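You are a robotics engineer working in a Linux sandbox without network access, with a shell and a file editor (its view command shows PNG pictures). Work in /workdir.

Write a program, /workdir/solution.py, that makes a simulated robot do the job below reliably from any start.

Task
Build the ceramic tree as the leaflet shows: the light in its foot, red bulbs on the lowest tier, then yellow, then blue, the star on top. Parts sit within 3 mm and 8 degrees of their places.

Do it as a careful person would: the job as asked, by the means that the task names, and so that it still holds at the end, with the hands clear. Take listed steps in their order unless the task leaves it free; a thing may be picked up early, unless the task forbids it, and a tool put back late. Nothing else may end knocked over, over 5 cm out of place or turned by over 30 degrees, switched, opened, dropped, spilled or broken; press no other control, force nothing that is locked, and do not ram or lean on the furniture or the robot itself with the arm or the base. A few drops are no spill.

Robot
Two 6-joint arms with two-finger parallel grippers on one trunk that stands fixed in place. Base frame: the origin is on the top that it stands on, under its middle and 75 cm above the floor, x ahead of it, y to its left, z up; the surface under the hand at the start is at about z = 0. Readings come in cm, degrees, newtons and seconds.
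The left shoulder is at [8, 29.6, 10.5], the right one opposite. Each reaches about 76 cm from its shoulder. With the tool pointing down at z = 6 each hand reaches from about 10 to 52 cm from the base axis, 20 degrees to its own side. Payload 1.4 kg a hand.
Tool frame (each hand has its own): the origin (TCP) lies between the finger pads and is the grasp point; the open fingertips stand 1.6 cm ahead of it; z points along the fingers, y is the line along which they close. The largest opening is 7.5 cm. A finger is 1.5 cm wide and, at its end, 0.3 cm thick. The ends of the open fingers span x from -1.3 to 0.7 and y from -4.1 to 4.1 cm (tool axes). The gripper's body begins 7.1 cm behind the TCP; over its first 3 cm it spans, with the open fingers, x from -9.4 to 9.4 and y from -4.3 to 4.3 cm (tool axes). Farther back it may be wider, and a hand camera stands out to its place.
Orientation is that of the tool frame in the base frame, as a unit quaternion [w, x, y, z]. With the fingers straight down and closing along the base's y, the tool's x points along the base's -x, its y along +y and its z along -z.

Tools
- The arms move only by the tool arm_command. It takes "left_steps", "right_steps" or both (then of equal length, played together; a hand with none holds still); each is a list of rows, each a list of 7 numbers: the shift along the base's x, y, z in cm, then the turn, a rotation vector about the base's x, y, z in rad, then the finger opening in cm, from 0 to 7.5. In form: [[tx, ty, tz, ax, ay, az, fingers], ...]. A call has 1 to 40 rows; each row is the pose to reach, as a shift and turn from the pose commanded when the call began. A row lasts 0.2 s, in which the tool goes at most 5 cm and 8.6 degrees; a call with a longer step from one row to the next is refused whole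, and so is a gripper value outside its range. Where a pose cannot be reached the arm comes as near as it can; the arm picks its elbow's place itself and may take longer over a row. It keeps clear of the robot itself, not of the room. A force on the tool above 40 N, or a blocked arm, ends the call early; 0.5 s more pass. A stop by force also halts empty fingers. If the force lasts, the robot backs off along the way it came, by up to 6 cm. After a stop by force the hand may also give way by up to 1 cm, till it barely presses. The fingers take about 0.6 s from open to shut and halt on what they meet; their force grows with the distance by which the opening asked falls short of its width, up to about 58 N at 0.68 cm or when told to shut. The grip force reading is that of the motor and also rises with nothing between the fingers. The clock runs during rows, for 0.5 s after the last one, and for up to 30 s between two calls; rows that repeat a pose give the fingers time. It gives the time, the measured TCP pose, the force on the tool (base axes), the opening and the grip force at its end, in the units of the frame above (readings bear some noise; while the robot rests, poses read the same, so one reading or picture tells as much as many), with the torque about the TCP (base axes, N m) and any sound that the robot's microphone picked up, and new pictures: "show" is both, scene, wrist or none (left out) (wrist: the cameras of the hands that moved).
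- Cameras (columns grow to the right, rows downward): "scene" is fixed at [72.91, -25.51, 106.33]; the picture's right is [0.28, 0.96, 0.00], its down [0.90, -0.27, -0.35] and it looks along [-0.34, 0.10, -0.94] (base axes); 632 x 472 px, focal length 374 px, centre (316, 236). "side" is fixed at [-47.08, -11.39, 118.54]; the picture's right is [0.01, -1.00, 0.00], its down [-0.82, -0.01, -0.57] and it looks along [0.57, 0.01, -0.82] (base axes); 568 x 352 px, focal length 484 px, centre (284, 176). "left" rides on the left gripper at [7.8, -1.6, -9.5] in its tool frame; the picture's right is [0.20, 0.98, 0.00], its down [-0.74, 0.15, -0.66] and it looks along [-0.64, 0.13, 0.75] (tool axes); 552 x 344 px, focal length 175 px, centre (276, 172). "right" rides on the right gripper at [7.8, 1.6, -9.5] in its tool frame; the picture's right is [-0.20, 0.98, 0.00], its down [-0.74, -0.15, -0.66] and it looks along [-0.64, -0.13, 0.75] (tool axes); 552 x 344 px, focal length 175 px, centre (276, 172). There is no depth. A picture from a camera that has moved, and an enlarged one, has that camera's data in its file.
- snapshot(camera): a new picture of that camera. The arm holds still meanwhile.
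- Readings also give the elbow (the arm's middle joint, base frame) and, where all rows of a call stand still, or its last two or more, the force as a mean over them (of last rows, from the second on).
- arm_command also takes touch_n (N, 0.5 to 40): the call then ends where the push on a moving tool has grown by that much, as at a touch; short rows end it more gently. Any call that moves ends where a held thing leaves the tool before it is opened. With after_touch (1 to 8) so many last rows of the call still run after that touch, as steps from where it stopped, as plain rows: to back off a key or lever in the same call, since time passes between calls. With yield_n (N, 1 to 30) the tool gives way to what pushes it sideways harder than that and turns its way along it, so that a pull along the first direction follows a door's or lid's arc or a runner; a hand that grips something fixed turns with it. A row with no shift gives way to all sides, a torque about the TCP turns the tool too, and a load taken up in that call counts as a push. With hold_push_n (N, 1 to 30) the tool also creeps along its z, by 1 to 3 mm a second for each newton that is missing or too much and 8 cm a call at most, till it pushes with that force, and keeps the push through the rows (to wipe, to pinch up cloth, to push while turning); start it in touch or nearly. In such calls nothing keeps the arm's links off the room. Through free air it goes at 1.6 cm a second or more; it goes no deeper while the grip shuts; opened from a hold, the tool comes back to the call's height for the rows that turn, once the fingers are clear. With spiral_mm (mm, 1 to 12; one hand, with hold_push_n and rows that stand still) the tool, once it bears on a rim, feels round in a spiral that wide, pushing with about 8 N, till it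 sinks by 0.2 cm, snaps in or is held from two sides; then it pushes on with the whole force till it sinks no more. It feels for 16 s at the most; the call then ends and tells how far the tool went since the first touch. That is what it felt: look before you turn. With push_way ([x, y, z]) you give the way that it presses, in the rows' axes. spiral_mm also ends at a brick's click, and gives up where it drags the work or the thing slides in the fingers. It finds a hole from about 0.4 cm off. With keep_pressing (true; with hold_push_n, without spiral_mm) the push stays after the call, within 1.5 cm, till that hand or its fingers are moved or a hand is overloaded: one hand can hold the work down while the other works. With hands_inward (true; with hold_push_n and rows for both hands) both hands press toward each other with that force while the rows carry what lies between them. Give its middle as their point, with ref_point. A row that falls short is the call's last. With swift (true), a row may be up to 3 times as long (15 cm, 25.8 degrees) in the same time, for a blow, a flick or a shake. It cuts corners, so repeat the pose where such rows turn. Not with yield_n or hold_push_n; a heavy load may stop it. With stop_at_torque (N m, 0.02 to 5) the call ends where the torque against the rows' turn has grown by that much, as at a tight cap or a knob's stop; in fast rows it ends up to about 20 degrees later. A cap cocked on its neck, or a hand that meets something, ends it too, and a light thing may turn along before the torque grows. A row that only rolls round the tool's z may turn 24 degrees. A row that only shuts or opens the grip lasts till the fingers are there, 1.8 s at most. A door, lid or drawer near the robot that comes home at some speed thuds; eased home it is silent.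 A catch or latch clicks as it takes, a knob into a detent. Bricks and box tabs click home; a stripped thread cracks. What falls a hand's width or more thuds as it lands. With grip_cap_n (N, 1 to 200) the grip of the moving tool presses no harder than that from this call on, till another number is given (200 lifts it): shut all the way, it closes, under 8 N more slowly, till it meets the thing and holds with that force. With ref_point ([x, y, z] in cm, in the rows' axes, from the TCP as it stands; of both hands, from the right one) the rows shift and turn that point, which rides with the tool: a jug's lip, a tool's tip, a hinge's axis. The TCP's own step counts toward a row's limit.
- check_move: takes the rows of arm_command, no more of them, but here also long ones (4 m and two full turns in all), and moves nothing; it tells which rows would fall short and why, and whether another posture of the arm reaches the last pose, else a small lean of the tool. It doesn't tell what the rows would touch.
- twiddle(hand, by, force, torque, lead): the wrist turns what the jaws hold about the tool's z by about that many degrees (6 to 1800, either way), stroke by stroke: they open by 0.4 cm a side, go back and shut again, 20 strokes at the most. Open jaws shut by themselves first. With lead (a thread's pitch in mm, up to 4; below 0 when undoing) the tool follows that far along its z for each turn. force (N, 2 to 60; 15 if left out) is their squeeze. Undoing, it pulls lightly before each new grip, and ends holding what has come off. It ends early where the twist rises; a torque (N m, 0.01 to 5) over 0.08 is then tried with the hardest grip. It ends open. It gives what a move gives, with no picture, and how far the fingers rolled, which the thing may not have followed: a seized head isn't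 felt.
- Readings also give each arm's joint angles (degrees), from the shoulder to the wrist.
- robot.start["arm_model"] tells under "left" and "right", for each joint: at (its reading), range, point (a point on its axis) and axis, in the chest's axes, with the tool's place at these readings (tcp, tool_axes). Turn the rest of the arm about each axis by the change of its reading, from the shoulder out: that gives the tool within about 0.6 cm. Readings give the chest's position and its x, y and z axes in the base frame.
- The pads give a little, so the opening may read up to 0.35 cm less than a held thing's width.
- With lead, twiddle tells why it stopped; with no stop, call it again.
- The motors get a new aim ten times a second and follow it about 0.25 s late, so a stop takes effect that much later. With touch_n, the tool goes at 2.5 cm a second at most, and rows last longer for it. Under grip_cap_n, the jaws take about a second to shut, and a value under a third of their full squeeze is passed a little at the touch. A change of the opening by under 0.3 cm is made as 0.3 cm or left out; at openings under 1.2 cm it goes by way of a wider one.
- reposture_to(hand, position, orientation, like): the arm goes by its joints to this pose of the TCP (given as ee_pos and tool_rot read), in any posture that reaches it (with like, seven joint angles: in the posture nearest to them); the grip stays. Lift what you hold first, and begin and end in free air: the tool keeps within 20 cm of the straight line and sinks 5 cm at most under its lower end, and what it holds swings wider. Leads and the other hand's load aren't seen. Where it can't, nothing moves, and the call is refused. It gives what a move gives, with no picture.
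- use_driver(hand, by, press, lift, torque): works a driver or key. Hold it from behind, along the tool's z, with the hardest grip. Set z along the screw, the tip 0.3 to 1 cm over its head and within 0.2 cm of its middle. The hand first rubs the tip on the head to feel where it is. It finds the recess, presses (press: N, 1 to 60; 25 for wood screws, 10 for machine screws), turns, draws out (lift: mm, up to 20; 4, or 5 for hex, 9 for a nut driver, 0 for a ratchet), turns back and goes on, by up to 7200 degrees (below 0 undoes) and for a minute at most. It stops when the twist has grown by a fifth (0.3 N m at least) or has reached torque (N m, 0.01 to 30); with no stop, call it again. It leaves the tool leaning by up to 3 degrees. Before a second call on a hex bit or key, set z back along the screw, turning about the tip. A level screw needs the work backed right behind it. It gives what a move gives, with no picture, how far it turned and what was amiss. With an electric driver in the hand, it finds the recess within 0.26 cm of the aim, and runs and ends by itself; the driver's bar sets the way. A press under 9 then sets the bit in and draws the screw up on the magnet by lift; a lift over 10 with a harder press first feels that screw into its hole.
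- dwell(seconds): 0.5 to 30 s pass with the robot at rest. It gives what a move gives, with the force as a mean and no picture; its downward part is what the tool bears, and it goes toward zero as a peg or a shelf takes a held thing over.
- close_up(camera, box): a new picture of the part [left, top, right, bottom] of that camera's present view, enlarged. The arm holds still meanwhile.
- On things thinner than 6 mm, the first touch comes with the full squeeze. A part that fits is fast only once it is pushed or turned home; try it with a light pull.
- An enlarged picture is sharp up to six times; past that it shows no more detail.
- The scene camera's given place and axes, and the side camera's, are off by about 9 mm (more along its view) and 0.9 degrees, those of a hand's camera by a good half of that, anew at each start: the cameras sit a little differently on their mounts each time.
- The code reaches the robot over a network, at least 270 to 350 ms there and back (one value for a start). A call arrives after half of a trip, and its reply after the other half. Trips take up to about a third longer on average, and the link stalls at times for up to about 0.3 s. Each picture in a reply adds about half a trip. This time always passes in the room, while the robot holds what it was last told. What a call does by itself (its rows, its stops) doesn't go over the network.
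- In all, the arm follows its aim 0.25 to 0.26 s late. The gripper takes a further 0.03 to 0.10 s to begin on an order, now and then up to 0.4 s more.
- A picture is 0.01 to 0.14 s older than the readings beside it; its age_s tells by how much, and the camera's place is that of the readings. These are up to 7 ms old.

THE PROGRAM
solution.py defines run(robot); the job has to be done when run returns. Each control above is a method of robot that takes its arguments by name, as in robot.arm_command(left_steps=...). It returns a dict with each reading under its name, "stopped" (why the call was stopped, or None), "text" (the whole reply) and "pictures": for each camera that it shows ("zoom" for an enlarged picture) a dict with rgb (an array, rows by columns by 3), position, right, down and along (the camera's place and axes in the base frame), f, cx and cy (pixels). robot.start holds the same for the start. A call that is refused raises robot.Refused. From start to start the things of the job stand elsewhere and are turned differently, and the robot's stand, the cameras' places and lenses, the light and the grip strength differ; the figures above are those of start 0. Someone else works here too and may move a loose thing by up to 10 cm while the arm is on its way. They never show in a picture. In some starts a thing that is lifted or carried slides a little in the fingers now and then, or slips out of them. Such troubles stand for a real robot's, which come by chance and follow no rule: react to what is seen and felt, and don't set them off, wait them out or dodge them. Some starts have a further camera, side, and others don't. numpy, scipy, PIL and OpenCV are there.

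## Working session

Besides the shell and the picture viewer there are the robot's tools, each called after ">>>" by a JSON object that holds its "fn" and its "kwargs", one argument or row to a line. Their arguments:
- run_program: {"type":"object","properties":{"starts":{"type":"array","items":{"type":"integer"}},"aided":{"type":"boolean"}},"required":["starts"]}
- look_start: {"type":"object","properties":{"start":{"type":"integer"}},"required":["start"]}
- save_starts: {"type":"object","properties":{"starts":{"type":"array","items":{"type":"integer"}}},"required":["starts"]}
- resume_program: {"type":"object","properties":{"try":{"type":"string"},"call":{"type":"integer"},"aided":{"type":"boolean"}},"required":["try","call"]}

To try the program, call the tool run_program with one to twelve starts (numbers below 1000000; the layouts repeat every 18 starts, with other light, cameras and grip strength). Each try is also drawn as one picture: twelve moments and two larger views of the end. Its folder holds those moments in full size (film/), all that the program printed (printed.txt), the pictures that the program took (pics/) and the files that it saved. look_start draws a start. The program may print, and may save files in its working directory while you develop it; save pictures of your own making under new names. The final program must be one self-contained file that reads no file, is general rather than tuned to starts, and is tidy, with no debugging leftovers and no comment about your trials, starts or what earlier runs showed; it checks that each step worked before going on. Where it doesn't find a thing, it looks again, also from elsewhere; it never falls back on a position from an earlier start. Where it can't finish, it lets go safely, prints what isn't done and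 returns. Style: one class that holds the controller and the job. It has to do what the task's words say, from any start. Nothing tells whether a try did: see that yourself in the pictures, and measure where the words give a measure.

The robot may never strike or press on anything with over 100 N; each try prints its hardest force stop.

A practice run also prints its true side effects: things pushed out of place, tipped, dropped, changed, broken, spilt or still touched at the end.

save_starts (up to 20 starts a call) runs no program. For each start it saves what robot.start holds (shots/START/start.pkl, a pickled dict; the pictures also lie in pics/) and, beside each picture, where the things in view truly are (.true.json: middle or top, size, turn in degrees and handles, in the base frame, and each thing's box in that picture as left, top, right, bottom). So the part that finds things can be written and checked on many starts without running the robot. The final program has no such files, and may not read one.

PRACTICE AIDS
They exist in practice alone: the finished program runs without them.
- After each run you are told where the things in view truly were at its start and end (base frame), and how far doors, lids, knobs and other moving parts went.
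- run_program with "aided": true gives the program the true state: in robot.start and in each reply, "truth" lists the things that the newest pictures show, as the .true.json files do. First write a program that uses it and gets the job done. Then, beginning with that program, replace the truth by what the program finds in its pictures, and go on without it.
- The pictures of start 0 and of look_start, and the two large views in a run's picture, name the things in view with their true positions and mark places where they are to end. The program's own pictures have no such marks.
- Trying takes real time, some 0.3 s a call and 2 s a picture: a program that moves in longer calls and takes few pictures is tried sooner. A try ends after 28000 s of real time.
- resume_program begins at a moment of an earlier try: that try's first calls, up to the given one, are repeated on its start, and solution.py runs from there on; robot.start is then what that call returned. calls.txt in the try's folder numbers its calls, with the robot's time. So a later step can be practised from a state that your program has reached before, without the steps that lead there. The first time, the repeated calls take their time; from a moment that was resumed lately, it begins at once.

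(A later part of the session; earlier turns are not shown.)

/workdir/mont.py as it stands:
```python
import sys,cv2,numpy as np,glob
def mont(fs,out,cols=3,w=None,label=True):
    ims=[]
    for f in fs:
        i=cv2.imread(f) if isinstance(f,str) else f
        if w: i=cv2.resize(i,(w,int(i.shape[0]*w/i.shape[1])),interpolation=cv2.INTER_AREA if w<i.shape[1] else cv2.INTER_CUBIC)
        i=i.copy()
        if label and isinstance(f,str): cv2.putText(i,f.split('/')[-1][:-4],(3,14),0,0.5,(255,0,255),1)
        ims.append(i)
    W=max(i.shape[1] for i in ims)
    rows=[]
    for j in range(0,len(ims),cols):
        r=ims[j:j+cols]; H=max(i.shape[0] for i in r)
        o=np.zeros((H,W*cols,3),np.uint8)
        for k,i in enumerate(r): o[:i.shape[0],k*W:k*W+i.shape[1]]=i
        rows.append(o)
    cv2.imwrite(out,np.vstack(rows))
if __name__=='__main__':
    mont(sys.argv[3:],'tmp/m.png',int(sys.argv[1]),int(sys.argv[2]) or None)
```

```bash
cd /workdir; cat dev/p5_motion.py dev/p6_job.py dev/p7_plan.py
```

```text
    # ------------------------------------------------------------ moving

    def send(self, arm, rows, **options):
        """Plays rows of commanded joint angles."""
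        for chunk in np.array_split(rows, 1 + (len(rows) - 1) // 24):
            start, poses = tool_pose(arm.base, arm.command), tool_pose(arm.base, chunk)
            turns = Rotation.from_matrix(poses[:, :3, :3] @ start[:3, :3].T).as_rotvec()
            steps = np.c_[poses[:, :3, 3] - start[:3, 3], turns, np.full(len(chunk), arm.opening)]
            reply = self.robot.arm_command(**{arm.name + '_steps': steps.tolist()}, **options)
            self.read(arm, reply)
            arm.command = (arm.reading if reply['stopped'] else chunk[-1]).copy()
            if reply['stopped']:
                raise RuntimeError(f"the {arm.name} arm was stopped: {reply['stopped']}")
            if self.has_lost(arm):
                raise RuntimeError(f'the {arm.held.kind} has slipped out')

    @staticmethod
    def has_lost(arm):
        return arm.held is not None and arm.width < 0.5 * arm.held.model.width

    def follow(self, arm, path, free=True):
        """Drives an arm through rows of true joint angles, leading each joint by what its friction holds back.

        What a move through free air falls short by is allowed for in the moves that follow.
        """
        aims = path + arm.reading - arm.joints
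        busy = np.ptp(aims, axis=0) > 0.05 * DEG
        ways = np.sign(np.diff(aims, axis=0))
        self.send(arm, np.where(busy, aims + JOINT_LAG * np.vstack([ways[0], ways]), arm.command))
        miss = (arm.reading - aims[-1]) * busy * free
        allowance = miss * (0.9 - 0.4 / (1 + (miss / (0.2 * DEG)) ** 2))
        arm.command, arm.sag = arm.command + allowance, arm.sag + allowance

    def line(self, arm, goal, step):
        """Rows of true joint angles that take the tool straight to a pose."""
        twist = twist_of(inverse(arm.pose) @ goal)
        path = solve_joints(arm.base, np.array([arm.pose @ motion(twist * share) for share in np.arange(7) / 6]))
        if joint_margin(path[-1] - arm.errors[:6]) < -0.5 * DEG:
            raise RuntimeError(f"a pose is out of the {arm.name} arm's reach")
        return spaced(arm.base, path, step, 6.5 * DEG)

    def slide(self, arm, goal, step=1.2, free=True):
        self.follow(arm, self.line(arm, goal, step), free)

    def alight(self, arm, goal):
        """Comes down on a pose with every joint on the move, so that friction acts alike each time."""
        end, above = solve_joints(arm.base, np.array([goal, shift(z=0.8) @ goal]))
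        back = np.where(above - end > 1e-6, 1, -1) * np.clip(abs(above - end), 1.3 * JOINT_LAG, 4 * DEG)
        lead_in = self.line(arm, tool_pose(arm.base, end + 0.95 * back), 1.2)
        self.follow(arm, np.vstack([lead_in, end + np.outer((1, 0.66, 0.33, 0), back)]))

    def highest(self, arm, pose, height):
        """A pose raised by up to that height, as far as the arm can follow."""
        poses = shift(z=np.linspace(0, height, 13)) @ pose
        reached = joint_margin(solve_joints(arm.base, poses) - arm.errors[:6]) > DEG
        return poses[np.cumprod(reached[1:]).sum()]

    def lift(self, arm, height):
        self.slide(arm, self.highest(arm, arm.pose, height))

    def grip(self, arm, force):
        arm.opening, arm.sag = 0.0, np.zeros(6)
        self.send(arm, arm.command[None], grip_cap_n=force)

    def release(self, arm, opening):
        """Opens the fingers and takes the strain off the joints, so that the hand stays where it is."""
        arm.command = arm.command - arm.sag * (arm.held is not None)
        arm.opening, arm.held = min(opening, 7.5), None
        self.send(arm, arm.reading[None])

    def clearances(self, arm, joints, opening, load=None):
        """For each row of joint angles the gap to the table, to the robot and to each thing, up to 4 cm."""
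        frames = links(arm.base, joints)
        balls = hand_balls(opening, arm.camera.pose[:3, 3])
        if load:
            filling = part_balls(load.model)
            balls = np.vstack([balls, np.c_[apply(load.pose, filling[:, :3]), filling[:, 3]]])
        hand, limbs = apply(frames[:, 6], balls[:, :3]), limb_balls(frames)
        centres, radii = np.concatenate([hand, limbs], 1), np.r_[balls[:, 3], np.full(limbs.shape[1], 5.5)]
        other = self.arms[arm is self.arms[0]]
        parked = links(other.base, other.rest)
        obstacles = [(self.world(thing), thing.solids) for thing in self.things if thing is not arm.held]
        obstacles += [(np.eye(4), STAND), *zip(parked, LIMBS), (parked[6], other.solids)]
        return np.array([(centres[..., 2] - radii).min(1)]
                        + [gaps(hand, balls[:, 3] + 1, frames[:, k], LIMBS[k], 4) for k in (0, 1)]
                        + [gaps(centres, radii, pose, solids, 4) for pose, solids in obstacles])

    def strain(self, arm, poses, opening, focus=None, rise=0.0, room=0.0):
        """What tool poses cost: much near joint limits and things or with the focus hidden, endless if impossible."""
        joints = solve_joints(arm.base, np.stack([poses, shift(z=rise) @ poses]))
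        slack = np.minimum(joints - arm.errors[:6] - JOINT_RANGE[0], JOINT_RANGE[1] - joints + arm.errors[:6]).min(0)
        lenses = apply(poses, [arm.camera.pose[:3, 3]])[..., 0, :]
        possible = (slack.min(-1) > 1.5 * DEG) & (lenses[..., 2] > 1)
        cost = np.full(possible.shape, np.inf)
        if possible.any():
            gap = np.minimum(self.clearances(arm, joints[0][possible], opening) - room, 3)
            cost[possible] = ((8 * DEG / slack[possible]).sum(1) + 1.5 * (1 - poses[possible][:, 2, 2] ** 2)
                              + np.where(gap > 0.03, 0.6 / (abs(gap) + 0.1) - 0.6 / 3.1, np.inf).sum(0))
            if focus is not None:
                rays = lenses[possible] - focus
                scene = [(self.world(thing), thing.solids) for thing in self.things if thing is not arm.held]
                cost[possible] += 4 * (cast(focus, rays, scene + [(np.eye(4), STAND)])[0] < length(rays))
        return cost

    def travel(self, arm, goal, opening=None):
        """Takes the tool to a pose by the shortest free route, with the other arm parked."""
        self.park(self.arms[arm is self.arms[0]])
        self.route(arm, solve_joints(arm.base, goal), opening)

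    def route(self, arm, goal, opening=None):
        opening = arm.opening if opening is None else opening
        width = arm.width if arm.held else max(opening, arm.width)
        ends = np.array([arm.joints, goal])
        lifts = np.array([(0, 0, 0, 0, 0, 0), (0, -7, 0, 0, 0, 0), (0, -15, -3, 0, 0, 0), (0, -30, -5, 0, 0, 0)]) * DEG
        folded = np.array([0, -20, 95, 60, 0, 0]) * DEG
        vias = [np.clip([*(end + lifts), folded + end * (1, 0, 0, 0, 0, 1)], *JOINT_RANGE) for end in ends]
        paths = [np.array([ends[0], first, second, ends[1]]) for first in vias[0] for second in vias[1]]
        paths.sort(key=lambda path: length(np.diff(path, axis=0) * (3, 3, 2, 1, 1, 1)).sum())
        doubt = np.sqrt(np.trace(self.relation(None, arm)[2][3:, 3:]))
        at_ends = self.clearances(arm, ends, width, arm.held)
        wanted = np.r_[7.0, 1.0, 1.0, np.full(len(at_ends) - 3, min(3.5, 2.0 + doubt))][:, None]
        for path in paths:
            joints = spaced(arm.base, path, 1.5, 7 * DEG)
            steps = np.arange(len(joints))
            needed = np.minimum(wanted, np.minimum(at_ends[:, :1] + 0.25 * steps, at_ends[:, 1:] + 0.25 * steps[::-1]))
            if (self.clearances(arm, joints, width, arm.held) > needed - 0.4).all():
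                arm.opening = opening
                return self.follow(arm, spaced(arm.base, path, 2.6 if arm.held else 3.6, 6.5 * DEG))
        raise RuntimeError(f'the {arm.name} arm has no free route')

    def park(self, arm):
        """Raises a hand out of the other's way."""
        if abs(arm.joints - arm.rest).max() > 10 * DEG:
            self.route(arm, arm.rest)

    def choose_rest(self, arm):
        swings = np.arange(-40, 41, 10) * DEG
        postures = np.outer(swings, np.eye(6)[0]) + np.array([0, -25, 75, 65, 0, 0]) * DEG
        room = np.minimum(self.clearances(arm, postures, 7.5)[3:].min(0), 3.9)
        arm.rest = postures[(room + 0.5 * swings * np.sign(arm.base[1])).argmax()]

    def viewpoints(self, arm, target, distances):
        """Tool poses from which the hand's camera has a point in the free half of its view, with their costs."""
        camera = arm.camera
        ray = camera.pose[:3, :3] @ unproject(camera.picture, (camera.picture['cx'], 0.55 * camera.picture['cy']))
        ahead = camera.pose[:3, 3] + np.outer(distances, ray / length(ray))
        attitudes = attitude(TURNS[:, None], np.arange(0, 51, 12.5) * DEG).reshape(-1, 1, 4, 4)
        poses = (shift(*target) @ attitudes @ shift(*-ahead.T)).reshape(-1, 4, 4)
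        cost = self.strain(arm, poses, 7.5, target, room=2.5) + 0.08 * np.tile(distances, len(attitudes))
        return poses, np.where(poses[:, 2, 3] > 10, cost, np.inf)

    # ------------------------------------------------------------ exploring

    def explore(self):
        """Finds the leaflet and the parts, and learns the errors of both arms."""
        for camera in self.cameras:
            if camera.parent is None and self.one('leaflet') is None:
                self.find_leaflet(SimpleNamespace(camera=camera, picture=camera.picture, planes={}))
        for arm, swing in itertools.product(self.arms[::-1], (0, 35, -35)):
            if self.one('leaflet') is None:
                self.route(arm, np.array([swing, -20, 90, 65, 0, 0]) * DEG)
                self.find_leaflet(self.shoot(arm.camera))
        for arm in self.arms:
            self.choose_rest(arm)
            self.park(arm)
        self.survey()
        for arm in self.arms:
            self.calibrate(arm)

    def calibrate(self, arm):
        """Looks at the things near an arm from several sides, and at its own fingers."""
        marks = [thing for thing in self.things if thing.model.colour in ('green', 'white')]
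        marks.sort(key=lambda thing: abs(length(thing.pose[:3, 3] - arm.base) - 35) - 2 * thing.model.radius)
        headings = []
        for mark, opening in zip(marks[:2] * 3, (7.5, 4.5, 2.0)):
            if self.visit(self.top_of(mark), (24, 32, 42), headings, [arm], opening):
                self.locate(self.shoot(arm.camera, np.array(arm.camera.picture['rgb'].shape[1::-1]) / 2, 3.0), arm)
                self.look(arm, [])

    def top_of(self, thing):
        """A point just above a thing."""
        corners = apply(self.world(thing), thing.model.corners)
        return np.r_[(corners.min(0) + corners.max(0))[:2] / 2, corners[:, 2].max() + 0.2]

    def visit(self, point, distances, headings=None, arms=None, opening=None):
        """Brings the camera with the best view to a point, from a heading not yet in the list; gives its arm."""
        headings, options = [] if headings is None else headings, []
        for arm in arms or [arm for arm in self.arms if arm.held is None]:
            poses, cost = self.viewpoints(arm, point, distances)
            cost += sum(2 + 2 * np.cos(yaw_of(poses) - heading) for heading in headings)
            options.append((cost.min(), arm, poses[cost.argmin()]))
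        cost, arm, pose = min(options, key=lambda option: option[0])
        if not np.isfinite(cost):
            return None
        headings.append(yaw_of(pose))
        self.travel(arm, pose, opening)
        return arm

    def inspect(self, thing, tries=2):
        """Looks closely at a thing, from other sides too if need be; tells whether it is there."""
        headings = []
        for _ in range(tries):
            arm = self.visit(self.top_of(thing), (20, 26, 34), headings)
            if arm and self.look(arm, [thing], self.outline_points(thing), 3):
                return True
        return False

    def outline_points(self, thing):
        return apply(self.world(thing), thing.model.corners)

    def loose(self, kind):
        return [thing for thing in self.things if thing.kind == kind and thing.seat is None]

    def search(self, kind):
        """Looks the table over until a loose part of a kind shows, from the fixed cameras and then from the hands."""
        for arm in self.arms:
            self.park(arm)
        self.survey()
        unseen = GROUND[self.on_table(GROUND, 2)]
        places = np.array(self.places)
        for _ in range(30):
            if self.loose(kind) or not len(unseen):
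                break
            worth = np.exp(-length(unseen[:, None, :2] - places).min(1) / 6)
            target = unseen[(worth * ((length(unseen[:, None] - unseen) < 14) @ worth)).argmax()]
            unseen = unseen[length(unseen - target) > 5]
            arm = self.visit(target, (26, 34, 44))
            if arm:
                view = self.shoot(arm.camera)
                self.study(view)
                far = length(unseen - self.world(arm.camera)[:3, 3]) > 38
                unseen = unseen[far | ~self.in_sight(view, unseen, 3)]
        if not self.loose(kind):
            raise RuntimeError(f'no {kind} is to be seen')

    # ------------------------------------------------------------ planning

    @staticmethod
    def turns_for(pose, period):
        """The turns about its own axis at which a part at a pose can be gripped."""
        return TURNS[::12] if pose[2, 2] < 0.5 else TURNS[::max(1, round(period / TURNS[1]))]

    def grips(self, part, pose, turns, gape, focus):
        """The cost of having the hand on a part at a pose, by arm, tilt and turn."""
        poses = grasp(part, pose @ turn(2, turns), TILTS[:, None])
        return np.array([self.strain(arm, poses, part.width + gape, focus, part.depth + 3) for arm in self.arms])

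    def stations(self, part, host, pose, seat=None):
        """A place where a part may be put, once for each way that it may be turned there."""
        place = self.world(host) @ pose
        fixed = seat is not None or pose[2, 2] < 0.5
        turns = self.turns_for(pose, min(part.period, QUARTER)) if fixed else TURNS
        focus = place[:3, 3] + Z * ((part.depth if host else 0) + 0.3) if part.radius < 2.5 else None
        costs = self.grips(part, place, turns, GAPE if seat is None else part.parting, focus)
        ways = 1 if fixed else max(1, round(part.period / TURNS[1]))
        return [SimpleNamespace(host=host, pose=pose, seat=seat, turns=turns[way::ways], focus=focus,
                                costs=costs[..., way::ways].min(-1), onward=np.inf if seat is None else 0.0)
                for way in range(ways)]

    def free_spots(self, radius, moving):
        """Bare places of the table among those where things have stood, with the room around each."""
        spots = GROUND[self.on_table(GROUND, radius + 2)]
        edges = ConvexHull(self.places).equations
        spots = spots[(spots[:, :2] @ edges[:, :2].T + edges[:, 2]).max(1) < 2]
        obstacles = [(self.world(thing), thing.solids) for thing in self.things if thing is not moving]
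        obstacles += [(np.eye(4), STAND)] + [(arm.frames[0], LIMBS[0]) for arm in self.arms]
        room = np.min([gaps(spots[:, None], np.zeros(1), *pair, radius + 6) for pair in obstacles], 0) - radius
        return spots[room > 1.5, :2], room[room > 1.5]

    def stops(self, thing):
        """Places where a part may wait to be taken in another way or by the other hand."""
        part, board, stops = thing.model, self.one('board'), []
        if board and part.pegged:
            others = np.array([self.world(other)[:3, 3] for other in self.things if other not in (thing, board)])
            for hole in shift(*board.model.holes[::2].T, BOARD_TOP - part.depth):
                if length(others - (board.pose @ hole)[:3, 3]).min() > 3:
                    stops += self.stations(part, board, hole)
        if stops:
            return stops
        spots, room = self.free_spots(max(part.radius, 2.0), thing)
        reach = np.array([length(spots - arm.base[:2]) - 33 for arm in self.arms]) ** 2 / 20
        chosen = {k for weights in ((1, 0), (0, 1), (1, 1)) for k in np.argsort(weights @ reach - room)[:3]}
        return [stop for k in chosen for stop in self.stations(part, None, shift(*spots[k]))]

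    def first_grips(self, thing):
        """The cost of taking a part where it is, by arm and tilt; past failures shuffle the choice."""
        pose, part = self.world(thing), thing.model
        if thing.parent in self.arms:
            tilt = np.arctan2(-thing.pose[0, 2], -thing.pose[2, 2])
            held = np.outer([arm is thing.parent for arm in self.arms], abs(TILTS - tilt) == abs(TILTS - tilt).min())
            return np.where(held, 0.0, np.inf)
        costs = self.grips(part, pose, self.turns_for(pose, part.period), GAPE, self.top_of(thing)).min(-1)
        return costs + thing.failures * (1 + 2 * self.dice.random(costs.shape))

    def plan(self, things, goals):
        """The first leg of the cheapest way from one of some parts to one of some stations."""
        starts = np.array([self.first_grips(thing) for thing in things])

        def cheapest(stations):
            totals = starts[:, None] + [station.costs + station.onward for station in stations]
            return totals.min(), *np.unravel_index(totals.argmin(), totals.shape)

        stations = goals
        if cheapest(goals)[0] > 2 * LEG:
            stations = goals + self.stops(things[starts.min((1, 2)).argmin()])
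            for _ in range(3):
                ahead = np.min([station.costs + station.onward for station in stations], 0)
                for stop in stations[len(goals):]:
                    stop.onward = LEG + (stop.costs + ahead).min()
        total, thing, station, arm, tilt = cheapest(stations)
        if not np.isfinite(total):
            raise RuntimeError(f'no {things[0].kind} can be brought to its place')
        return SimpleNamespace(thing=things[thing], station=stations[station], arm=self.arms[arm], tilt=TILTS[tilt],
                               cost=total)
```

```bash
cd /workdir; cat dev/p8_hands.py dev/p9_job.py; cat dev/harness.py
```

```text
    # ------------------------------------------------------------ picking and placing

    def steer(self, arm, move, goal, look, tolerance):
        """Moves to the pose that goal() gives and corrects by sight till the tool is there."""
        for attempt in range(7):
            move(arm, goal())
            if not look():
                raise RuntimeError(f'the {arm.name} hand has lost sight of its work')
            miss = goal()[:3, 3] - arm.pose[:3, 3]
            if length(miss[:2]) < tolerance + 0.02 * attempt and abs(miss[2]) < 0.12 + tolerance + 0.04 * attempt:
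                return
        raise RuntimeError(f'the {arm.name} arm does not come to its aim')

    def pick(self, arm, thing, tilt):
        """Takes a part, lifts it and sees how it sits in the fingers."""
        part, opening = thing.model, min(7.5, thing.model.width + GAPE)

        def look():
            return self.look(arm, [thing], self.outline_points(thing), 1.2)

        for attempt in range(3):
            pose = self.world(thing)
            turns = self.turns_for(pose, part.period)
            poses = grasp(part, pose @ turn(2, turns), tilt)
            cost = self.strain(arm, poses, opening, self.top_of(thing), 3)
            cost += 0.3 * Rotation.from_matrix((inverse(arm.pose) @ poses)[:, :3, :3]).magnitude()
            if not np.isfinite(cost.min()):
                raise RuntimeError(f'the {thing.kind} cannot be gripped that way')
            self.nudge(thing, turns[cost.argmin()] * np.eye(6)[2])
            above = self.highest(arm, poses[cost.argmin()], 6)
            if attempt and length(twist_of(inverse(arm.pose) @ above) * (8, 8, 8, 1, 1, 1)) < 2.5:
                break
            self.travel(arm, above, opening)
            if not self.look(arm, [thing]) and not look():
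                self.forget(thing)
                self.look(arm, [])
                raise RuntimeError(f'the {thing.kind} is not where it was')
        clear = self.top_of(thing)[2] - above[2, 3] + 7.4
        for height, tolerance in ((clear, 0.3), (0.0, 0.13)):
            self.steer(arm, self.slide, lambda: self.highest(arm, grasp(part, self.world(thing), tilt), height), look,
                       tolerance)
        self.grip(arm, part.force)
        if not -0.5 < arm.width - part.width < 0.3:
            self.release(arm, opening)
            raise RuntimeError(f'the fingers have missed the {thing.kind}')
        pose = self.relation(arm, thing)[0]
        pose[1, 3] -= apply(pose, [Z * part.grip])[0, 1]
        self.rehome(thing, arm, pose, np.eye(6), spread_of(2, 2 if part.period else 0.1, 0.06, 0.05))
        arm.held = thing
        self.lift(arm, 6)
        look()

    def put(self, arm, station):
        """Brings the held part to a station, lets it go there and makes sure that it sits."""
        thing, part, host = arm.held, arm.held.model, station.host
        depth = part.depth if host else 0.0
        seats = station.pose @ turn(2, station.turns)
        poses = self.world(host) @ seats @ inverse(thing.pose)
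        cost = self.strain(arm, poses, part.width + part.parting, station.focus, depth + 2)
        if not np.isfinite(cost.min()):
            raise RuntimeError(f'the {thing.kind} cannot be put down as it is held')
        seat, pose = seats[cost.argmin()], poses[cost.argmin()]
        targets = [host, thing] if host else [thing]
        if host and part.radius > 2.5:
            asides = shift(z=depth + 4) @ pose @ shift(y=np.array([-1, 1]) * (part.radius + 5))
            self.travel(arm, asides[self.strain(arm, asides, part.width).argmin()])
            self.behold(arm, targets)
            targets, pose = [thing], self.world(host) @ seat @ inverse(thing.pose)
        self.travel(arm, self.highest(arm, pose, depth + 4))
        self.behold(arm, targets, self.work_points(thing, host, seat) if host else None)
        self.insert(arm, host, seat, targets)
        self.release(arm, part.width + part.parting)
        self.rehome(thing, host, seat, np.zeros((6, 6)), spread_of(3, 3 if part.period else 0.1, 0.15, 0.3))
        self.lift(arm, part.height - part.grip + 2)
        self.confirm(arm, thing, seat)
        thing.seat = station.seat

    def behold(self, arm, targets, points=None):
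        """Makes sure of the held part and of its host, which is sought anew if it has gone."""
        if self.look(arm, targets, points, 3) or self.look(arm, targets):
            return
        if len(targets) > 1 and self.look(arm, targets[1:]):
            self.refind(targets[0])
        raise RuntimeError(f'the {arm.name} hand does not see its work')

    def work_points(self, thing, host, seat):
        """What a picture has to hold while a part is steered to a seat."""
        around = apply(self.world(host) @ seat, [(x, y, thing.model.depth) for x in (-3, 3) for y in (-3, 3)])
        return np.vstack([self.outline_points(thing), around])

    def insert(self, arm, host, seat, targets):
        """Lowers the held part into a seat.  Where it lands on the rim, that tells how far off the eye is."""
        thing = arm.held
        depth, error = thing.model.depth if host else 0.0, np.zeros(3)

        def look():
            return self.look(arm, targets, self.work_points(thing, host, seat), 1.2)

        def height():
            return self.world(thing)[2, 3] - (self.world(host) @ seat)[2, 3]

        def hover():
            return shift(*Z * (depth + 0.45) - error) @ self.world(host) @ seat @ inverse(thing.pose)

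        for attempt in range(6):
            self.steer(arm, self.alight if host else self.slide, hover, look, 0.07 if host else 0.5)
            self.probe(thing, host, seat, 'aligned')
            self.slide(arm, shift(z=-height() - error[2] - 0.2) @ arm.pose, 0.3, free=False)
            look()
            self.probe(thing, host, seat, 'down')
            if height() + error[2] < max(0.45, depth - 0.8):
                return
            ray = self.world(thing)[:3, 3] - self.world(arm.camera)[:3, 3]
            error = np.clip(ray / ray[2] * (depth - 0.05 - height()), -0.3, 0.3)
            error[:2] += self.dice.normal(size=2) * 0.05 * attempt
            self.lift(arm, 1.0)
        raise RuntimeError(f'the {thing.kind} does not go into its place')

    def confirm(self, arm, thing, seat):
        """Sees that a part just let go of sits where it should, and from then on counts on that."""
        if not self.look(arm, [thing], self.outline_points(thing), 2) and not self.inspect(thing):
            self.forget(thing)
            raise RuntimeError(f'the {thing.kind} has not stayed in its place')
        self.probe(thing, thing.parent, seat, 'released')
        offset = twist_of(inverse(thing.pose) @ seat)
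        if length(offset[:2]) > 7 * DEG or length(offset[3:]) > (0.3 if thing.parent else 1.0):
            raise RuntimeError(f'the {thing.kind} does not sit right')
        thing.failures = 0
        _, rates, spread = self.relation(thing.parent, thing)
        play = spread_of(2 if thing.model.pegged else 0.4, 3, 0.04 if thing.parent else 1.0, 0.03)
        self.absorb(rates, spread, spread @ np.linalg.solve(spread + play, offset), np.linalg.inv(play))

    # ------------------------------------------------------------ the job

    def refind(self, thing):
        """Seeks a host that is not where it was; a bare one is forgotten and found like any other part."""
        root = self.root(thing)
        if not any(guest.seat is not None for guest in self.guests(root)):
            return self.forget(root)
        self.loosen(root, self.resting_spread(root, 4.0))
        for arm in self.arms:
            self.park(arm)
        for camera in self.cameras:
            if camera.parent is None:
                middle = project(camera.picture, apply(inverse(camera.pose), [self.top_of(thing)]))[0]
                self.locate(self.shoot(camera, middle, 2.5), thing)
        self.inspect(thing)

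    def empty_seats(self, kind, host_kind):
        host = self.one(host_kind)
        taken = [guest.seat for guest in self.guests(host) if guest.kind == kind] if host else []
        return [seat for seat in range(len(MODELS[host_kind].seats[kind])) if seat not in taken]

    def undone(self):
        return [step for step in STEPS if self.empty_seats(*step)]

    def advance(self, kind, host_kind):
        """Carries one part one leg of its way toward a seat of this step."""
        held = [arm.held for arm in self.arms if arm.held]
        if self.one(host_kind) is None:
            self.search(host_kind)
        host = self.one(host_kind)
        if host_kind == 'foot' and not self.guests(host) and not held and host.sightings < 1000:
            self.inspect(host)
        if not self.loose(kind):
            self.search(kind)
        goals = [goal for seat in self.empty_seats(kind, host_kind)
                 for goal in self.stations(MODELS[kind], host, host.model.seats[kind][seat], seat)]
        leg = self.plan(held or self.loose(kind), goals)
        leg.thing.failures += 1
        if not held:
            self.pick(leg.arm, leg.thing, leg.tilt)
        self.put(leg.arm, leg.station)

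    def recover(self):
        """Gets the hands free of whatever they are near, after a step that went wrong."""
        for arm in self.arms:
            if self.has_lost(arm):
                self.places.append(arm.pose[:2, 3])
                self.forget(arm.held)
                self.release(arm, 3.0)
            if self.clearances(arm, arm.joints[None], arm.width, arm.held).min() < 2:
                self.lift(arm, 4)

    def build(self):
        self.explore()
        mishaps = 0
        while self.undone() and mishaps < 12:
            try:
                self.recover() if mishaps else None
                self.advance(*self.undone()[0])
                mishaps = 0
            except (RuntimeError, self.robot.Refused) as trouble:
                print('Trying again:', trouble)
                mishaps += 1
        for arm in self.arms:
            self.park(arm)


def run(robot):
    TreeBuilder(robot).build()
"""dev wrapper: logging, records of fits, checkpoints"""
import sys,time,pickle,os,traceback,importlib.util
import numpy as np
np.set_printoptions(precision=2,suppress=True,linewidth=200)
import tree
from tree import *
class Proxy:
    def __init__(s,robot,log): s.robot=robot; s.start=robot.start; s.Refused=robot.Refused; s.n=0; s.npic=0; s.log=log; s.last=None; s.truth=None; s.t=0; s.clock=0; s.lastmove=None
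    def __getattr__(s,name):
        f=getattr(s.robot,name)
        def call(**k):
            t=time.time(); r=f(**k); s.t+=time.time()-t; s.n+=1; s.last=r
            if 'truth' in r: s.truth=r['truth']
            if 'clock' in r: s.clock=r['clock']
            if name=='arm_command':
                s.lastmove=r
                for l in r['text'].split('\n'):
                    if not l.startswith(('clock','left_','right_','chest','left joints','right joints')) and l.strip(): s.log('   TEXT',l[:200])
            return r
        return call
class Dev(TreeBuilder):
    verbose=1
    def __init__(s,robot):
        s.f=open('dbg.txt','w',buffering=1); s.t0=time.time(); s.recs=[]; s.moves=[]; s.real=robot
        s.robot=Proxy(robot,s.log); super().__init__(s.robot)
    def log(s,*a): print('%4d %5.0f'%(s.robot.n,time.time()-s.t0),*a,file=s.f)
    def shoot(s,camera,*a,**k):
        v=super().shoot(camera,*a,**k); v.n=s.robot.n; v.fits=[]
        s.recs.append(dict(n=v.n,cam=camera.name,pic={k:v for k,v in v.picture.items() if k!='rgb'},fits=v.fits,eye=s.world(camera),
            state=[(t.kind,s.world(t)) for t in s.things],arms=[(a.reading.copy(),a.errors.copy(),a.width) for a in s.arms],truth=s.robot.last.get('truth')))
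        return v
    def settle(s,view,body,sights,pose):
        keep={}; fo=tree.fit_outline
        def spy(*a): keep['fit']=fo(*a); return keep['fit']
        tree.fit_outline=spy
        try: r=super().settle(view,body,sights,pose)
        finally: tree.fit_outline=fo
        fit=keep['fit']; kind=getattr(body,'kind','hand')
        if fit is not None and hasattr(view,'fits'):
            ch=twist_of(inverse(sights.expected)@fit.pose); chi=ch@np.linalg.solve(sights.spread,ch)
            view.fits.append((kind,body.slot,fit.pose,r,fit.share,chi,fit.count,fit.information,sights.expected,getattr(body.parent,'name',getattr(body.parent,'kind',None))))
        return r
    def study(s,view,targets=()):
        before=list(s.things); t=time.time(); r=super().study(view,targets)
        short=lambda k:k.replace(' bulb','').replace(' tier','')
        s.log('  pic',view.camera.name,'f%d'%view.picture['f'],' '.join('%s%s:%.2f/%.0f'%('' if f[3] else '!',short(f[0]),f[4],f[5]) for f in view.fits),'%.1fs'%(time.time()-t),
              *['+%s%s'%(short(x.kind),x.pose[:3,3].round(1)) for x in s.things if not any(x is y for y in before)],*['-%s%s'%(short(x.kind),x.pose[:3,3].round(1)) for x in before if not any(x is y for y in s.things)])
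        return r
    def follow(s,arm,path,free=True):
        goal=tool_pose(arm.base,path[-1]); d=goal[:3,3]-arm.pose[:3,3]; caller=sys._getframe(1).f_code.co_name
        super().follow(arm,path,free)
        if caller!='route': s.log('  '+caller,d,'miss',arm.pose[:3,3]-goal[:3,3],'F',np.array(s.robot.lastmove[arm.name+'_contact_force']).round(0),'w',arm.width)
    def route(s,arm,goal,opening=None):
        t=time.time(); super().route(arm,goal,opening); s.log('  route',arm.name,arm.pose[:3,3].round(1),(arm.joints/DEG).round(0),'miss',arm.pose[:3,3]-tool_pose(arm.base,goal)[:3,3])
    def grip(s,arm,force):
        super().grip(arm,force); s.log('  grip ->',arm.width,s.robot.lastmove[arm.name+'_grip_force'])
    def release(s,arm,opening):
        p=arm.pose[:3,3].copy(); super().release(arm,opening); s.log('  release ->',arm.width,arm.pose[:3,3]-p)
    def advance(s,*a):
        s.checkpoint()
        try: super().advance(*a)
        except Exception as e: s.log('MISHAP',e); raise
        finally: s.close(False)
    def plan(s,things,goals):
        t=time.time(); p=super().plan(things,goals); st=p.station
        s.log('PLAN',p.thing.kind,p.thing.pose[:3,3].round(1),p.arm.name,'tilt %.0f cost %.1f'%(p.tilt/DEG,p.cost),'->',getattr(st.host,'kind','table'),st.seat,(s.world(st.host)@st.pose)[:3,3].round(1),'%.1fs'%(time.time()-t))
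        return p
    def probe(s,thing,host,seat,tag):
        rel,_,S=s.relation(host,thing); off=s.world(thing)[:3,3]-(s.world(host)@seat)[:3,3]; rel=inverse(seat)@rel
        s.log('  REL',tag,off,'tilt',rel[:2,2]/DEG,'yaw %.1f'%(yaw_of(rel)/DEG),'sd',np.sqrt(np.diag(S))[3:],'host',s.world(host)[:3,3],'ht %.1f'%(np.arccos(min(1,s.world(host)[2,2]))/DEG))
    def dump(s):
        for t in s.things:
            W=s.world(t); s.log('   ',t.kind,W[:3,3],'yaw %.0f tilt %.1f'%(yaw_of(W)/DEG,np.arccos(min(1,W[2,2]))/DEG),'seen',t.sightings,'sd',np.sqrt(np.diag(s.relation(None,t)[2]))[2:5]*(57,1,1))
        for a in s.arms: s.log('   ',a.name,a.errors[:6]/DEG,'sd',np.sqrt(np.diag(s.spread))[a.slot:a.slot+6]/DEG,'cam',twist_of(inverse(a.camera.given)@a.camera.pose)*(57,57,57,1,1,1))
    def checkpoint(s):
        pickle.dump({k:getattr(s,k) for k in s.__dict__ if k not in('f','t0','recs','moves','real','robot')},open('ck_%d.pkl'%s.robot.n,'wb'))
    def restore(s,path):
        s.__dict__.update(pickle.load(open(path,'rb'))); s.robot.n=int(path.split('_')[-1][:-4])
        for t in s.things: t.model=MODELS[t.kind]; t.solids=t.model.solids
    def close(s,end=True):
        if end: s.dump(); s.log('END robot time %.0f clock %.0f'%(s.robot.t,s.robot.clock))
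        pickle.dump(s.recs,open('recs.pkl','wb'))
def session(robot,body,ck=None):
    D=Dev(robot)
    try:
        if ck: D.restore(ck)
        body(D)
    except Exception: D.log(traceback.format_exc()); print('EXC',traceback.format_exc().split('\n')[-2])
    finally: D.close()
```

```bash
cd /workdir; ls runs/015_start11 | head -30; ls runs/015_start11/film; ls runs/015_start11/pics | wc -l; ls runs/015_start11/pics | tail -5; cat dev/ov.py dev/crop.py; df -h /workdir | tail -1
```

```text
calls.txt
ck_104.pkl
ck_129.pkl
ck_145.pkl
ck_169.pkl
ck_191.pkl
ck_219.pkl
ck_246.pkl
ck_277.pkl
ck_308.pkl
ck_343.pkl
ck_360.pkl
ck_38.pkl
ck_388.pkl
ck_415.pkl
ck_446.pkl
ck_474.pkl
ck_495.pkl
ck_516.pkl
ck_557.pkl
ck_64.pkl
ck_86.pkl
dbg.txt
film
film.png
pics
printed.txt
recs.pkl
solution.py
00_0s.png
01_34s.png
02_75s.png
03_100s.png
04_144s.png
05_209s.png
06_296s.png
07_414s.png
08_573s.png
09_670s.png
10_786s.png
11_886s.png
554
628_zoom.png
630_zoom.json
630_zoom.png
633_zoom.json
633_zoom.png
"""overlay: ov.py run cols width n..."""
import sys; sys.path.insert(0,'/workdir/dev'); sys.path.insert(0,'/workdir')
from tree import *
import pickle,glob,json,os
from mont import mont
def rundir(r): return glob.glob('/workdir/runs/%03d_*'%int(r))[0]
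def load(r):
    d=rundir(r); R=pickle.load(open(d+'/recs.pkl','rb')); files=sorted(glob.glob(d+'/pics/*.png'),key=lambda f:(int(os.path.basename(f).split('_')[0]),f))
    files=[f for f in files if not os.path.basename(f).startswith('000')]
    files=files[len(files)-len(R):] if len(files)>len(R) else files
    for rec,f in zip(R,files): rec['file']=f
    return {rec['n']:rec for rec in R}
def picture(rec): return dict(rec['pic'],rgb=cv2.imread(rec['file'])[...,::-1].copy())
def draw(rec,S=2,plain=False):
    p=picture(rec); im=cv2.resize(p['rgb'][...,::-1],None,fx=S,fy=S,interpolation=cv2.INTER_CUBIC)
    for kind,slot,pose,ok,share,*_ in ([] if plain else rec['fits']):
        solids=MODELS[kind].solids if kind!='hand' else fingers(rec['arms'][rec['cam']=='right'][2])+GRIPPER
        for u in outline(p,pose,solids,[]).pixels: cv2.circle(im,tuple(int(v) for v in (u*S-.5)*16),16,(255,255,0) if ok else (255,0,255),-1,cv2.LINE_AA,4)
    cv2.putText(im,str(rec['n']),(4,26),0,1,(255,255,255),2); return im
if __name__=='__main__':
    R=load(sys.argv[1]); mont([draw(R[abs(int(n))],plain=int(n)<0) for n in sys.argv[4:]],'/workdir/tmp/m.png',int(sys.argv[2]),int(sys.argv[3]))
"""crop.py run kind half n... : enlarged crops about the held thing's origin"""
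from ov import *
R=load(sys.argv[1]); ims=[]
for n in sys.argv[4:]:
    rec=R[abs(int(n))]; p=picture(rec); f=[f for f in rec['fits'] if f[0].startswith(sys.argv[2])][0]
    u=project(p,f[2][:3,3]); h=float(sys.argv[3])*p['f']/f[2][2,3]; S=230/h
    im=cv2.warpAffine(p['rgb'][...,::-1],np.float32([[S,0,230-S*(u[0]-.5)],[0,S,230-S*(u[1]-.5)]]),(460,460),flags=cv2.INTER_CUBIC)
    for kind,slot,pose,ok,*_ in rec['fits'] if int(n)>0 else []:
        for v in outline(p,pose,MODELS[kind].solids,[]).pixels: cv2.circle(im,tuple(int(a) for a in ((v-u)*S+230)*16),24,(255,255,0),-1,cv2.LINE_AA,4)
    cv2.putText(im,n,(4,26),0,1,(255,255,255),2); ims.append(im)
mont(ims,'/workdir/tmp/m.png',4,460)
/dev/vda        252G  2.7G   79G   4% /
```

View /workdir/runs/015_start11/film.png

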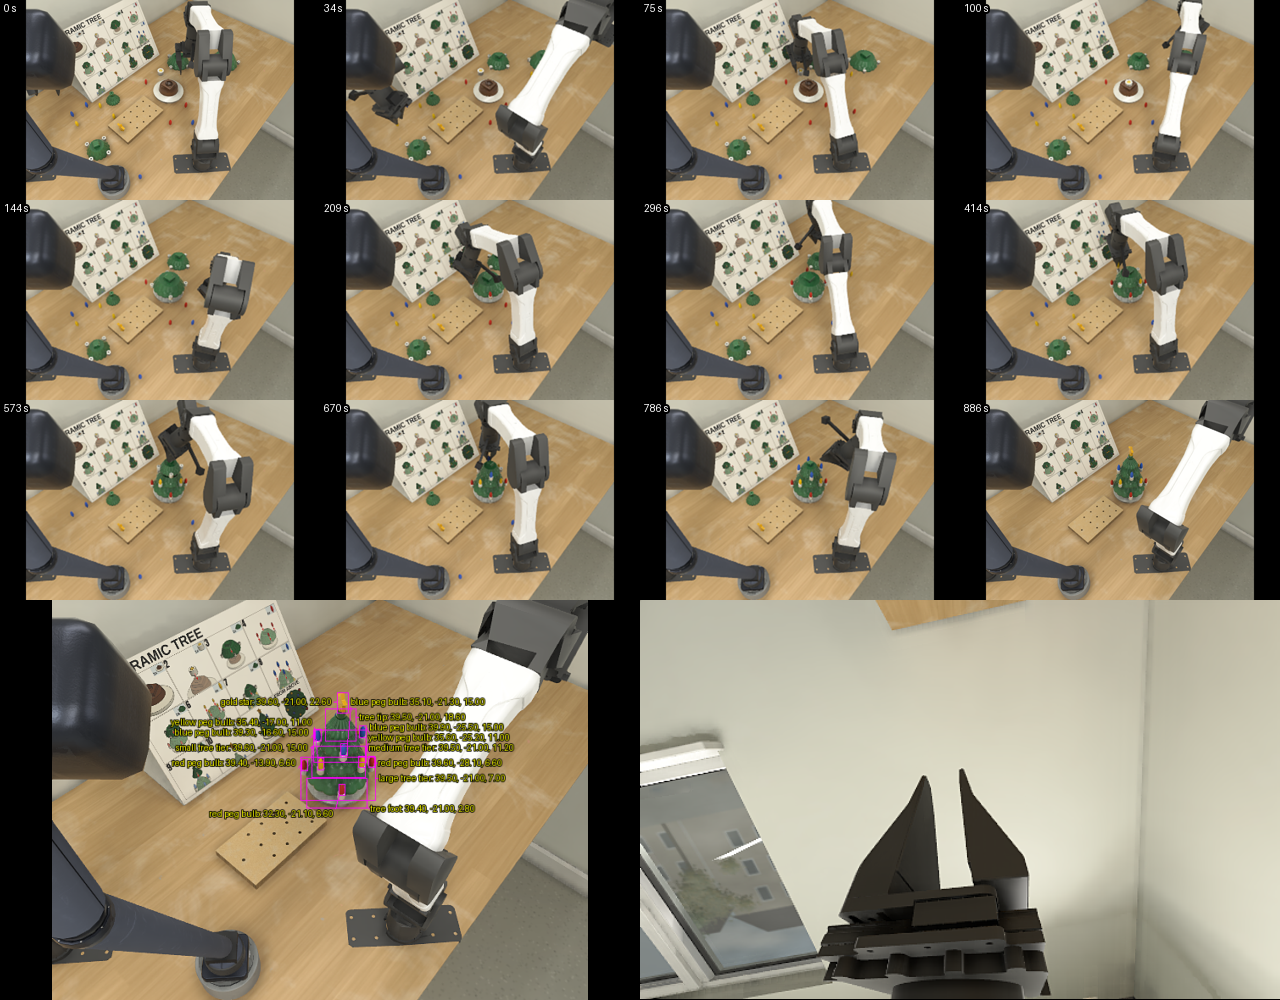

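```bash
cd /workdir; sed -i "s|def rundir(r): return glob.glob('/workdir/runs/%03d_\*'%int(r))\[0\]|def rundir(r):\n    r,_,s=str(r).partition(':'); return glob.glob('/workdir/runs/%03d_start%s'%(int(r),s or '*'))[0]|" dev/ov.py; grep -n "PLAN tip" -A75 runs/015_start11/dbg.txt | cut -c1-220 | grep -v "  pic" | head -70
```

```text
612: 516  1038 PLAN tip [36.5  2.6 -0. ] right tilt 30 cost 3.1 -> small tier 0 [ 39.8 -21.3  16. ] 0.1s
613- 518  1045   route right [36.4  2.5 11.3] [51. 27. 75. 59. 23. 47.] miss [ 0.11 -0.09 -0.03]
615- 520  1049   slide [-0.23  0.19 -4.43] miss [-0.02  0.24  0.15] F [ 1. -0.  1.] w 3.36
617- 522  1052   slide [-0.07 -0.08 -1.39] miss [-0.2  -0.03 -0.03] F [0. 1. 0.] w 3.36
619- 524  1055   slide [0.17 0.08 0.1 ] miss [ 0.12 -0.02 -0.12] F [-1. -1.  0.] w 3.36
621- 526  1059   grip -> 1.71 27.4
622- 527  1062   slide [-0. -0.  6.] miss [-0.09  0.02 -0.5 ] F [-1. -0. -2.] w 1.71
624- 529  1068   route right [ 37.7 -13.3  27. ] [30. 10. 61. 80.  8. 13.] miss [-0.13  0.36  0.23]
626- 531  1073   route right [ 39.6 -21.4  26.9] [15.  6. 66. 77.  0. -0.] miss [-0.18 -0.16  0.03]
628- 533  1078   alight [ 0.17  0.1  -3.7 ] miss [ 0.06 -0.15 -0.07] F [2. 0. 0.] w 1.68
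630- 535  1083   alight [-0.05  0.24 -0.02] miss [-0.07 -0.06 -0.01] F [1. 1. 0.] w 1.68
632- 537  1087   alight [ 0.06  0.1  -0.07] miss [ 0.02 -0.02 -0.  ] F [ 2. -0.  0.] w 1.68
634- 538  1088   REL aligned [ 0.02 -0.04  2.06] tilt [ 0.19 -0.  ] yaw -0.2 sd [0.06 0.03 0.04] host [ 39.83 -21.34  12.38] ht 0.2
635- 539  1094   slide [ 0.    0.   -2.26] miss [-0.    0.12  1.53] F [ 0. -1.  5.] w 1.68
637- 540  1096   REL down [0.22 0.09 1.39] tilt [-2.27 -0.  ] yaw -0.4 sd [0.07 0.03 0.05] host [ 39.83 -21.35  12.38] ht 0.2
638- 541  1101   slide [ 0. -0.  1.] miss [0.12 0.03 0.07] F [-1. -1. -3.] w 1.68
639- 542  1103   alight [ 0.08 -0.06 -0.57] miss [-0.01  0.09 -0.07] F [0. 0. 1.] w 1.68
641- 544  1107   alight [ 0.03 -0.09  0.01] miss [ 0.03 -0.07  0.04] F [2. 0. 1.] w 1.68
643- 545  1109   REL aligned [ 0.25 -0.02  1.96] tilt [0.09 0.04] yaw 0.1 sd [0.06 0.03 0.04] host [ 39.83 -21.35  12.38] ht 0.2
644- 546  1115   slide [-0.    0.   -2.32] miss [0.04 0.06 0.98] F [-1. -0.  1.] w 1.68
646- 547  1117   REL down [0.51 0.09 0.71] tilt [-2.18 -0.1 ] yaw -0.0 sd [0.06 0.03 0.04] host [ 39.83 -21.35  12.38] ht 0.2
647- 548  1121   slide [-0. -0.  1.] miss [-0.    0.08  0.1 ] F [-2. -1. -2.] w 1.68
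648- 549  1124   alight [ 0.1  -0.13 -0.06] miss [-0.13  0.02 -0.04] F [1. 0. 0.] w 1.68
650- 551  1129   alight [-0.13  0.01  0.07] miss [ 0.06  0.05 -0.16] F [0. 0. 0.] w 1.68
652- 552  1131   REL aligned [ 0.32 -0.04  1.6 ] tilt [0.9 0.6] yaw 0.2 sd [0.16 0.06 0.05] host [ 39.83 -21.35  12.38] ht 0.2
653- 553  1136   slide [ 0.   0.  -2.1] miss [-0.1   0.04  0.63] F [-0. -1.  2.] w 1.68
655- 554  1138   REL down [ 0.25 -0.03  0.17] tilt [0.73 0.44] yaw 0.3 sd [0.14 0.05 0.04] host [ 39.83 -21.35  12.38] ht 0.2
656- 555  1141   release -> 3.36 [0.04 0.14 0.05]
657- 556  1143   slide [0.   0.   3.15] miss [0.25 0.07 0.1 ] F [-1. -1. -1.] w 3.36
659- 557  1144   REL released [-0.04  0.01  0.15] tilt [ 0.07 -0.07] yaw -0.0 sd [0.12 0.05 0.07] host [ 39.83 -21.35  12.38] ht 0.2
660- 557  1144 PLAN star [20.5 -1.6  0.9] right tilt 38 cost 3.9 -> tip 0 [ 39.9 -21.3  20.1] 0.0s
661- 558  1148   route right [20.2 -1.7 10.9] [ 68. -13. 124.  33.  14.  18.] miss [0.06 0.09 0.01]
663- 560  1151   slide [ 0.04  0.08 -3.41] miss [-0.09  0.11 -0.11] F [ 0. -2. -1.] w 2.27
665- 562  1153   slide [ 0.05 -0.02 -2.25] miss [0.   0.12 0.31] F [-2.  0.  2.] w 2.27
667- 564  1156   slide [ 0.07 -0.17 -0.25] miss [-0.09 -0.01 -0.2 ] F [0. 0. 0.] w 2.27
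669- 566  1161   grip -> 0.76 23.3
670- 567  1165   slide [-0. -0.  6.] miss [ 0.05  0.01 -0.05] F [-0.  0. -0.] w 0.76
672- 569  1173   route right [ 39.5 -21.4  29. ] [14.  0. 70. 71. -1. -1.] miss [ 0.04 -0.03  0.12]
674- 571  1179   alight [-0.07  0.01 -3.72] miss [-0.03 -0.08 -0.04] F [ 2. -1.  1.] w 0.76
676- 573  1185   alight [-0.04  0.16  0.03] miss [-0.01 -0.   -0.03] F [1. 1. 2.] w 0.76
678- 574  1186   REL aligned [ 0.01 -0.01  1.42] tilt [ 0.08 -0.11] yaw 0.0 sd [0.08 0.03 0.05] host [ 39.86 -21.33  16.01] ht 0.4
679- 575  1192   slide [ 0.    0.   -1.62] miss [ 0.05 -0.01  0.19] F [ 1. -0.  2.] w 0.76
681- 576  1194   REL down [ 0.11 -0.02  0.01] tilt [-0.14 -0.04] yaw -0.3 sd [0.07 0.03 0.05] host [ 39.86 -21.33  16.01] ht 0.4
682- 577  1197   release -> 2.27 [-0.01 -0.03 -0.  ]
683- 578  1198   slide [-0.   -0.    4.28] miss [ 0.2   0.08 -0.17] F [-2. -0. -2.] w 2.27
685- 579  1199   REL released [ 0.05 -0.02  0.05] tilt [ 0.87 -0.21] yaw -0.4 sd [0.1  0.04 0.08] host [ 39.86 -21.33  16.01] ht 0.4
686- 580  1202   route right [ 25.6 -46.7  40.6] [-41. -25.  75.  65.  -1.  -0.] miss [-0.05 -0.15 -0.08]
687- 580  1202     leaflet [50.61 -3.94  0.25] yaw 43 tilt 0.7 seen 0 sd [1.49 0.63 0.45]
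```

```bash
cd /workdir; export OMP_NUM_THREADS=1; python3 dev/ov.py 15:11 3 560 -519 -521 -525 -528 -538 -540 -547 -554 -557
```

```text
(no output)
```

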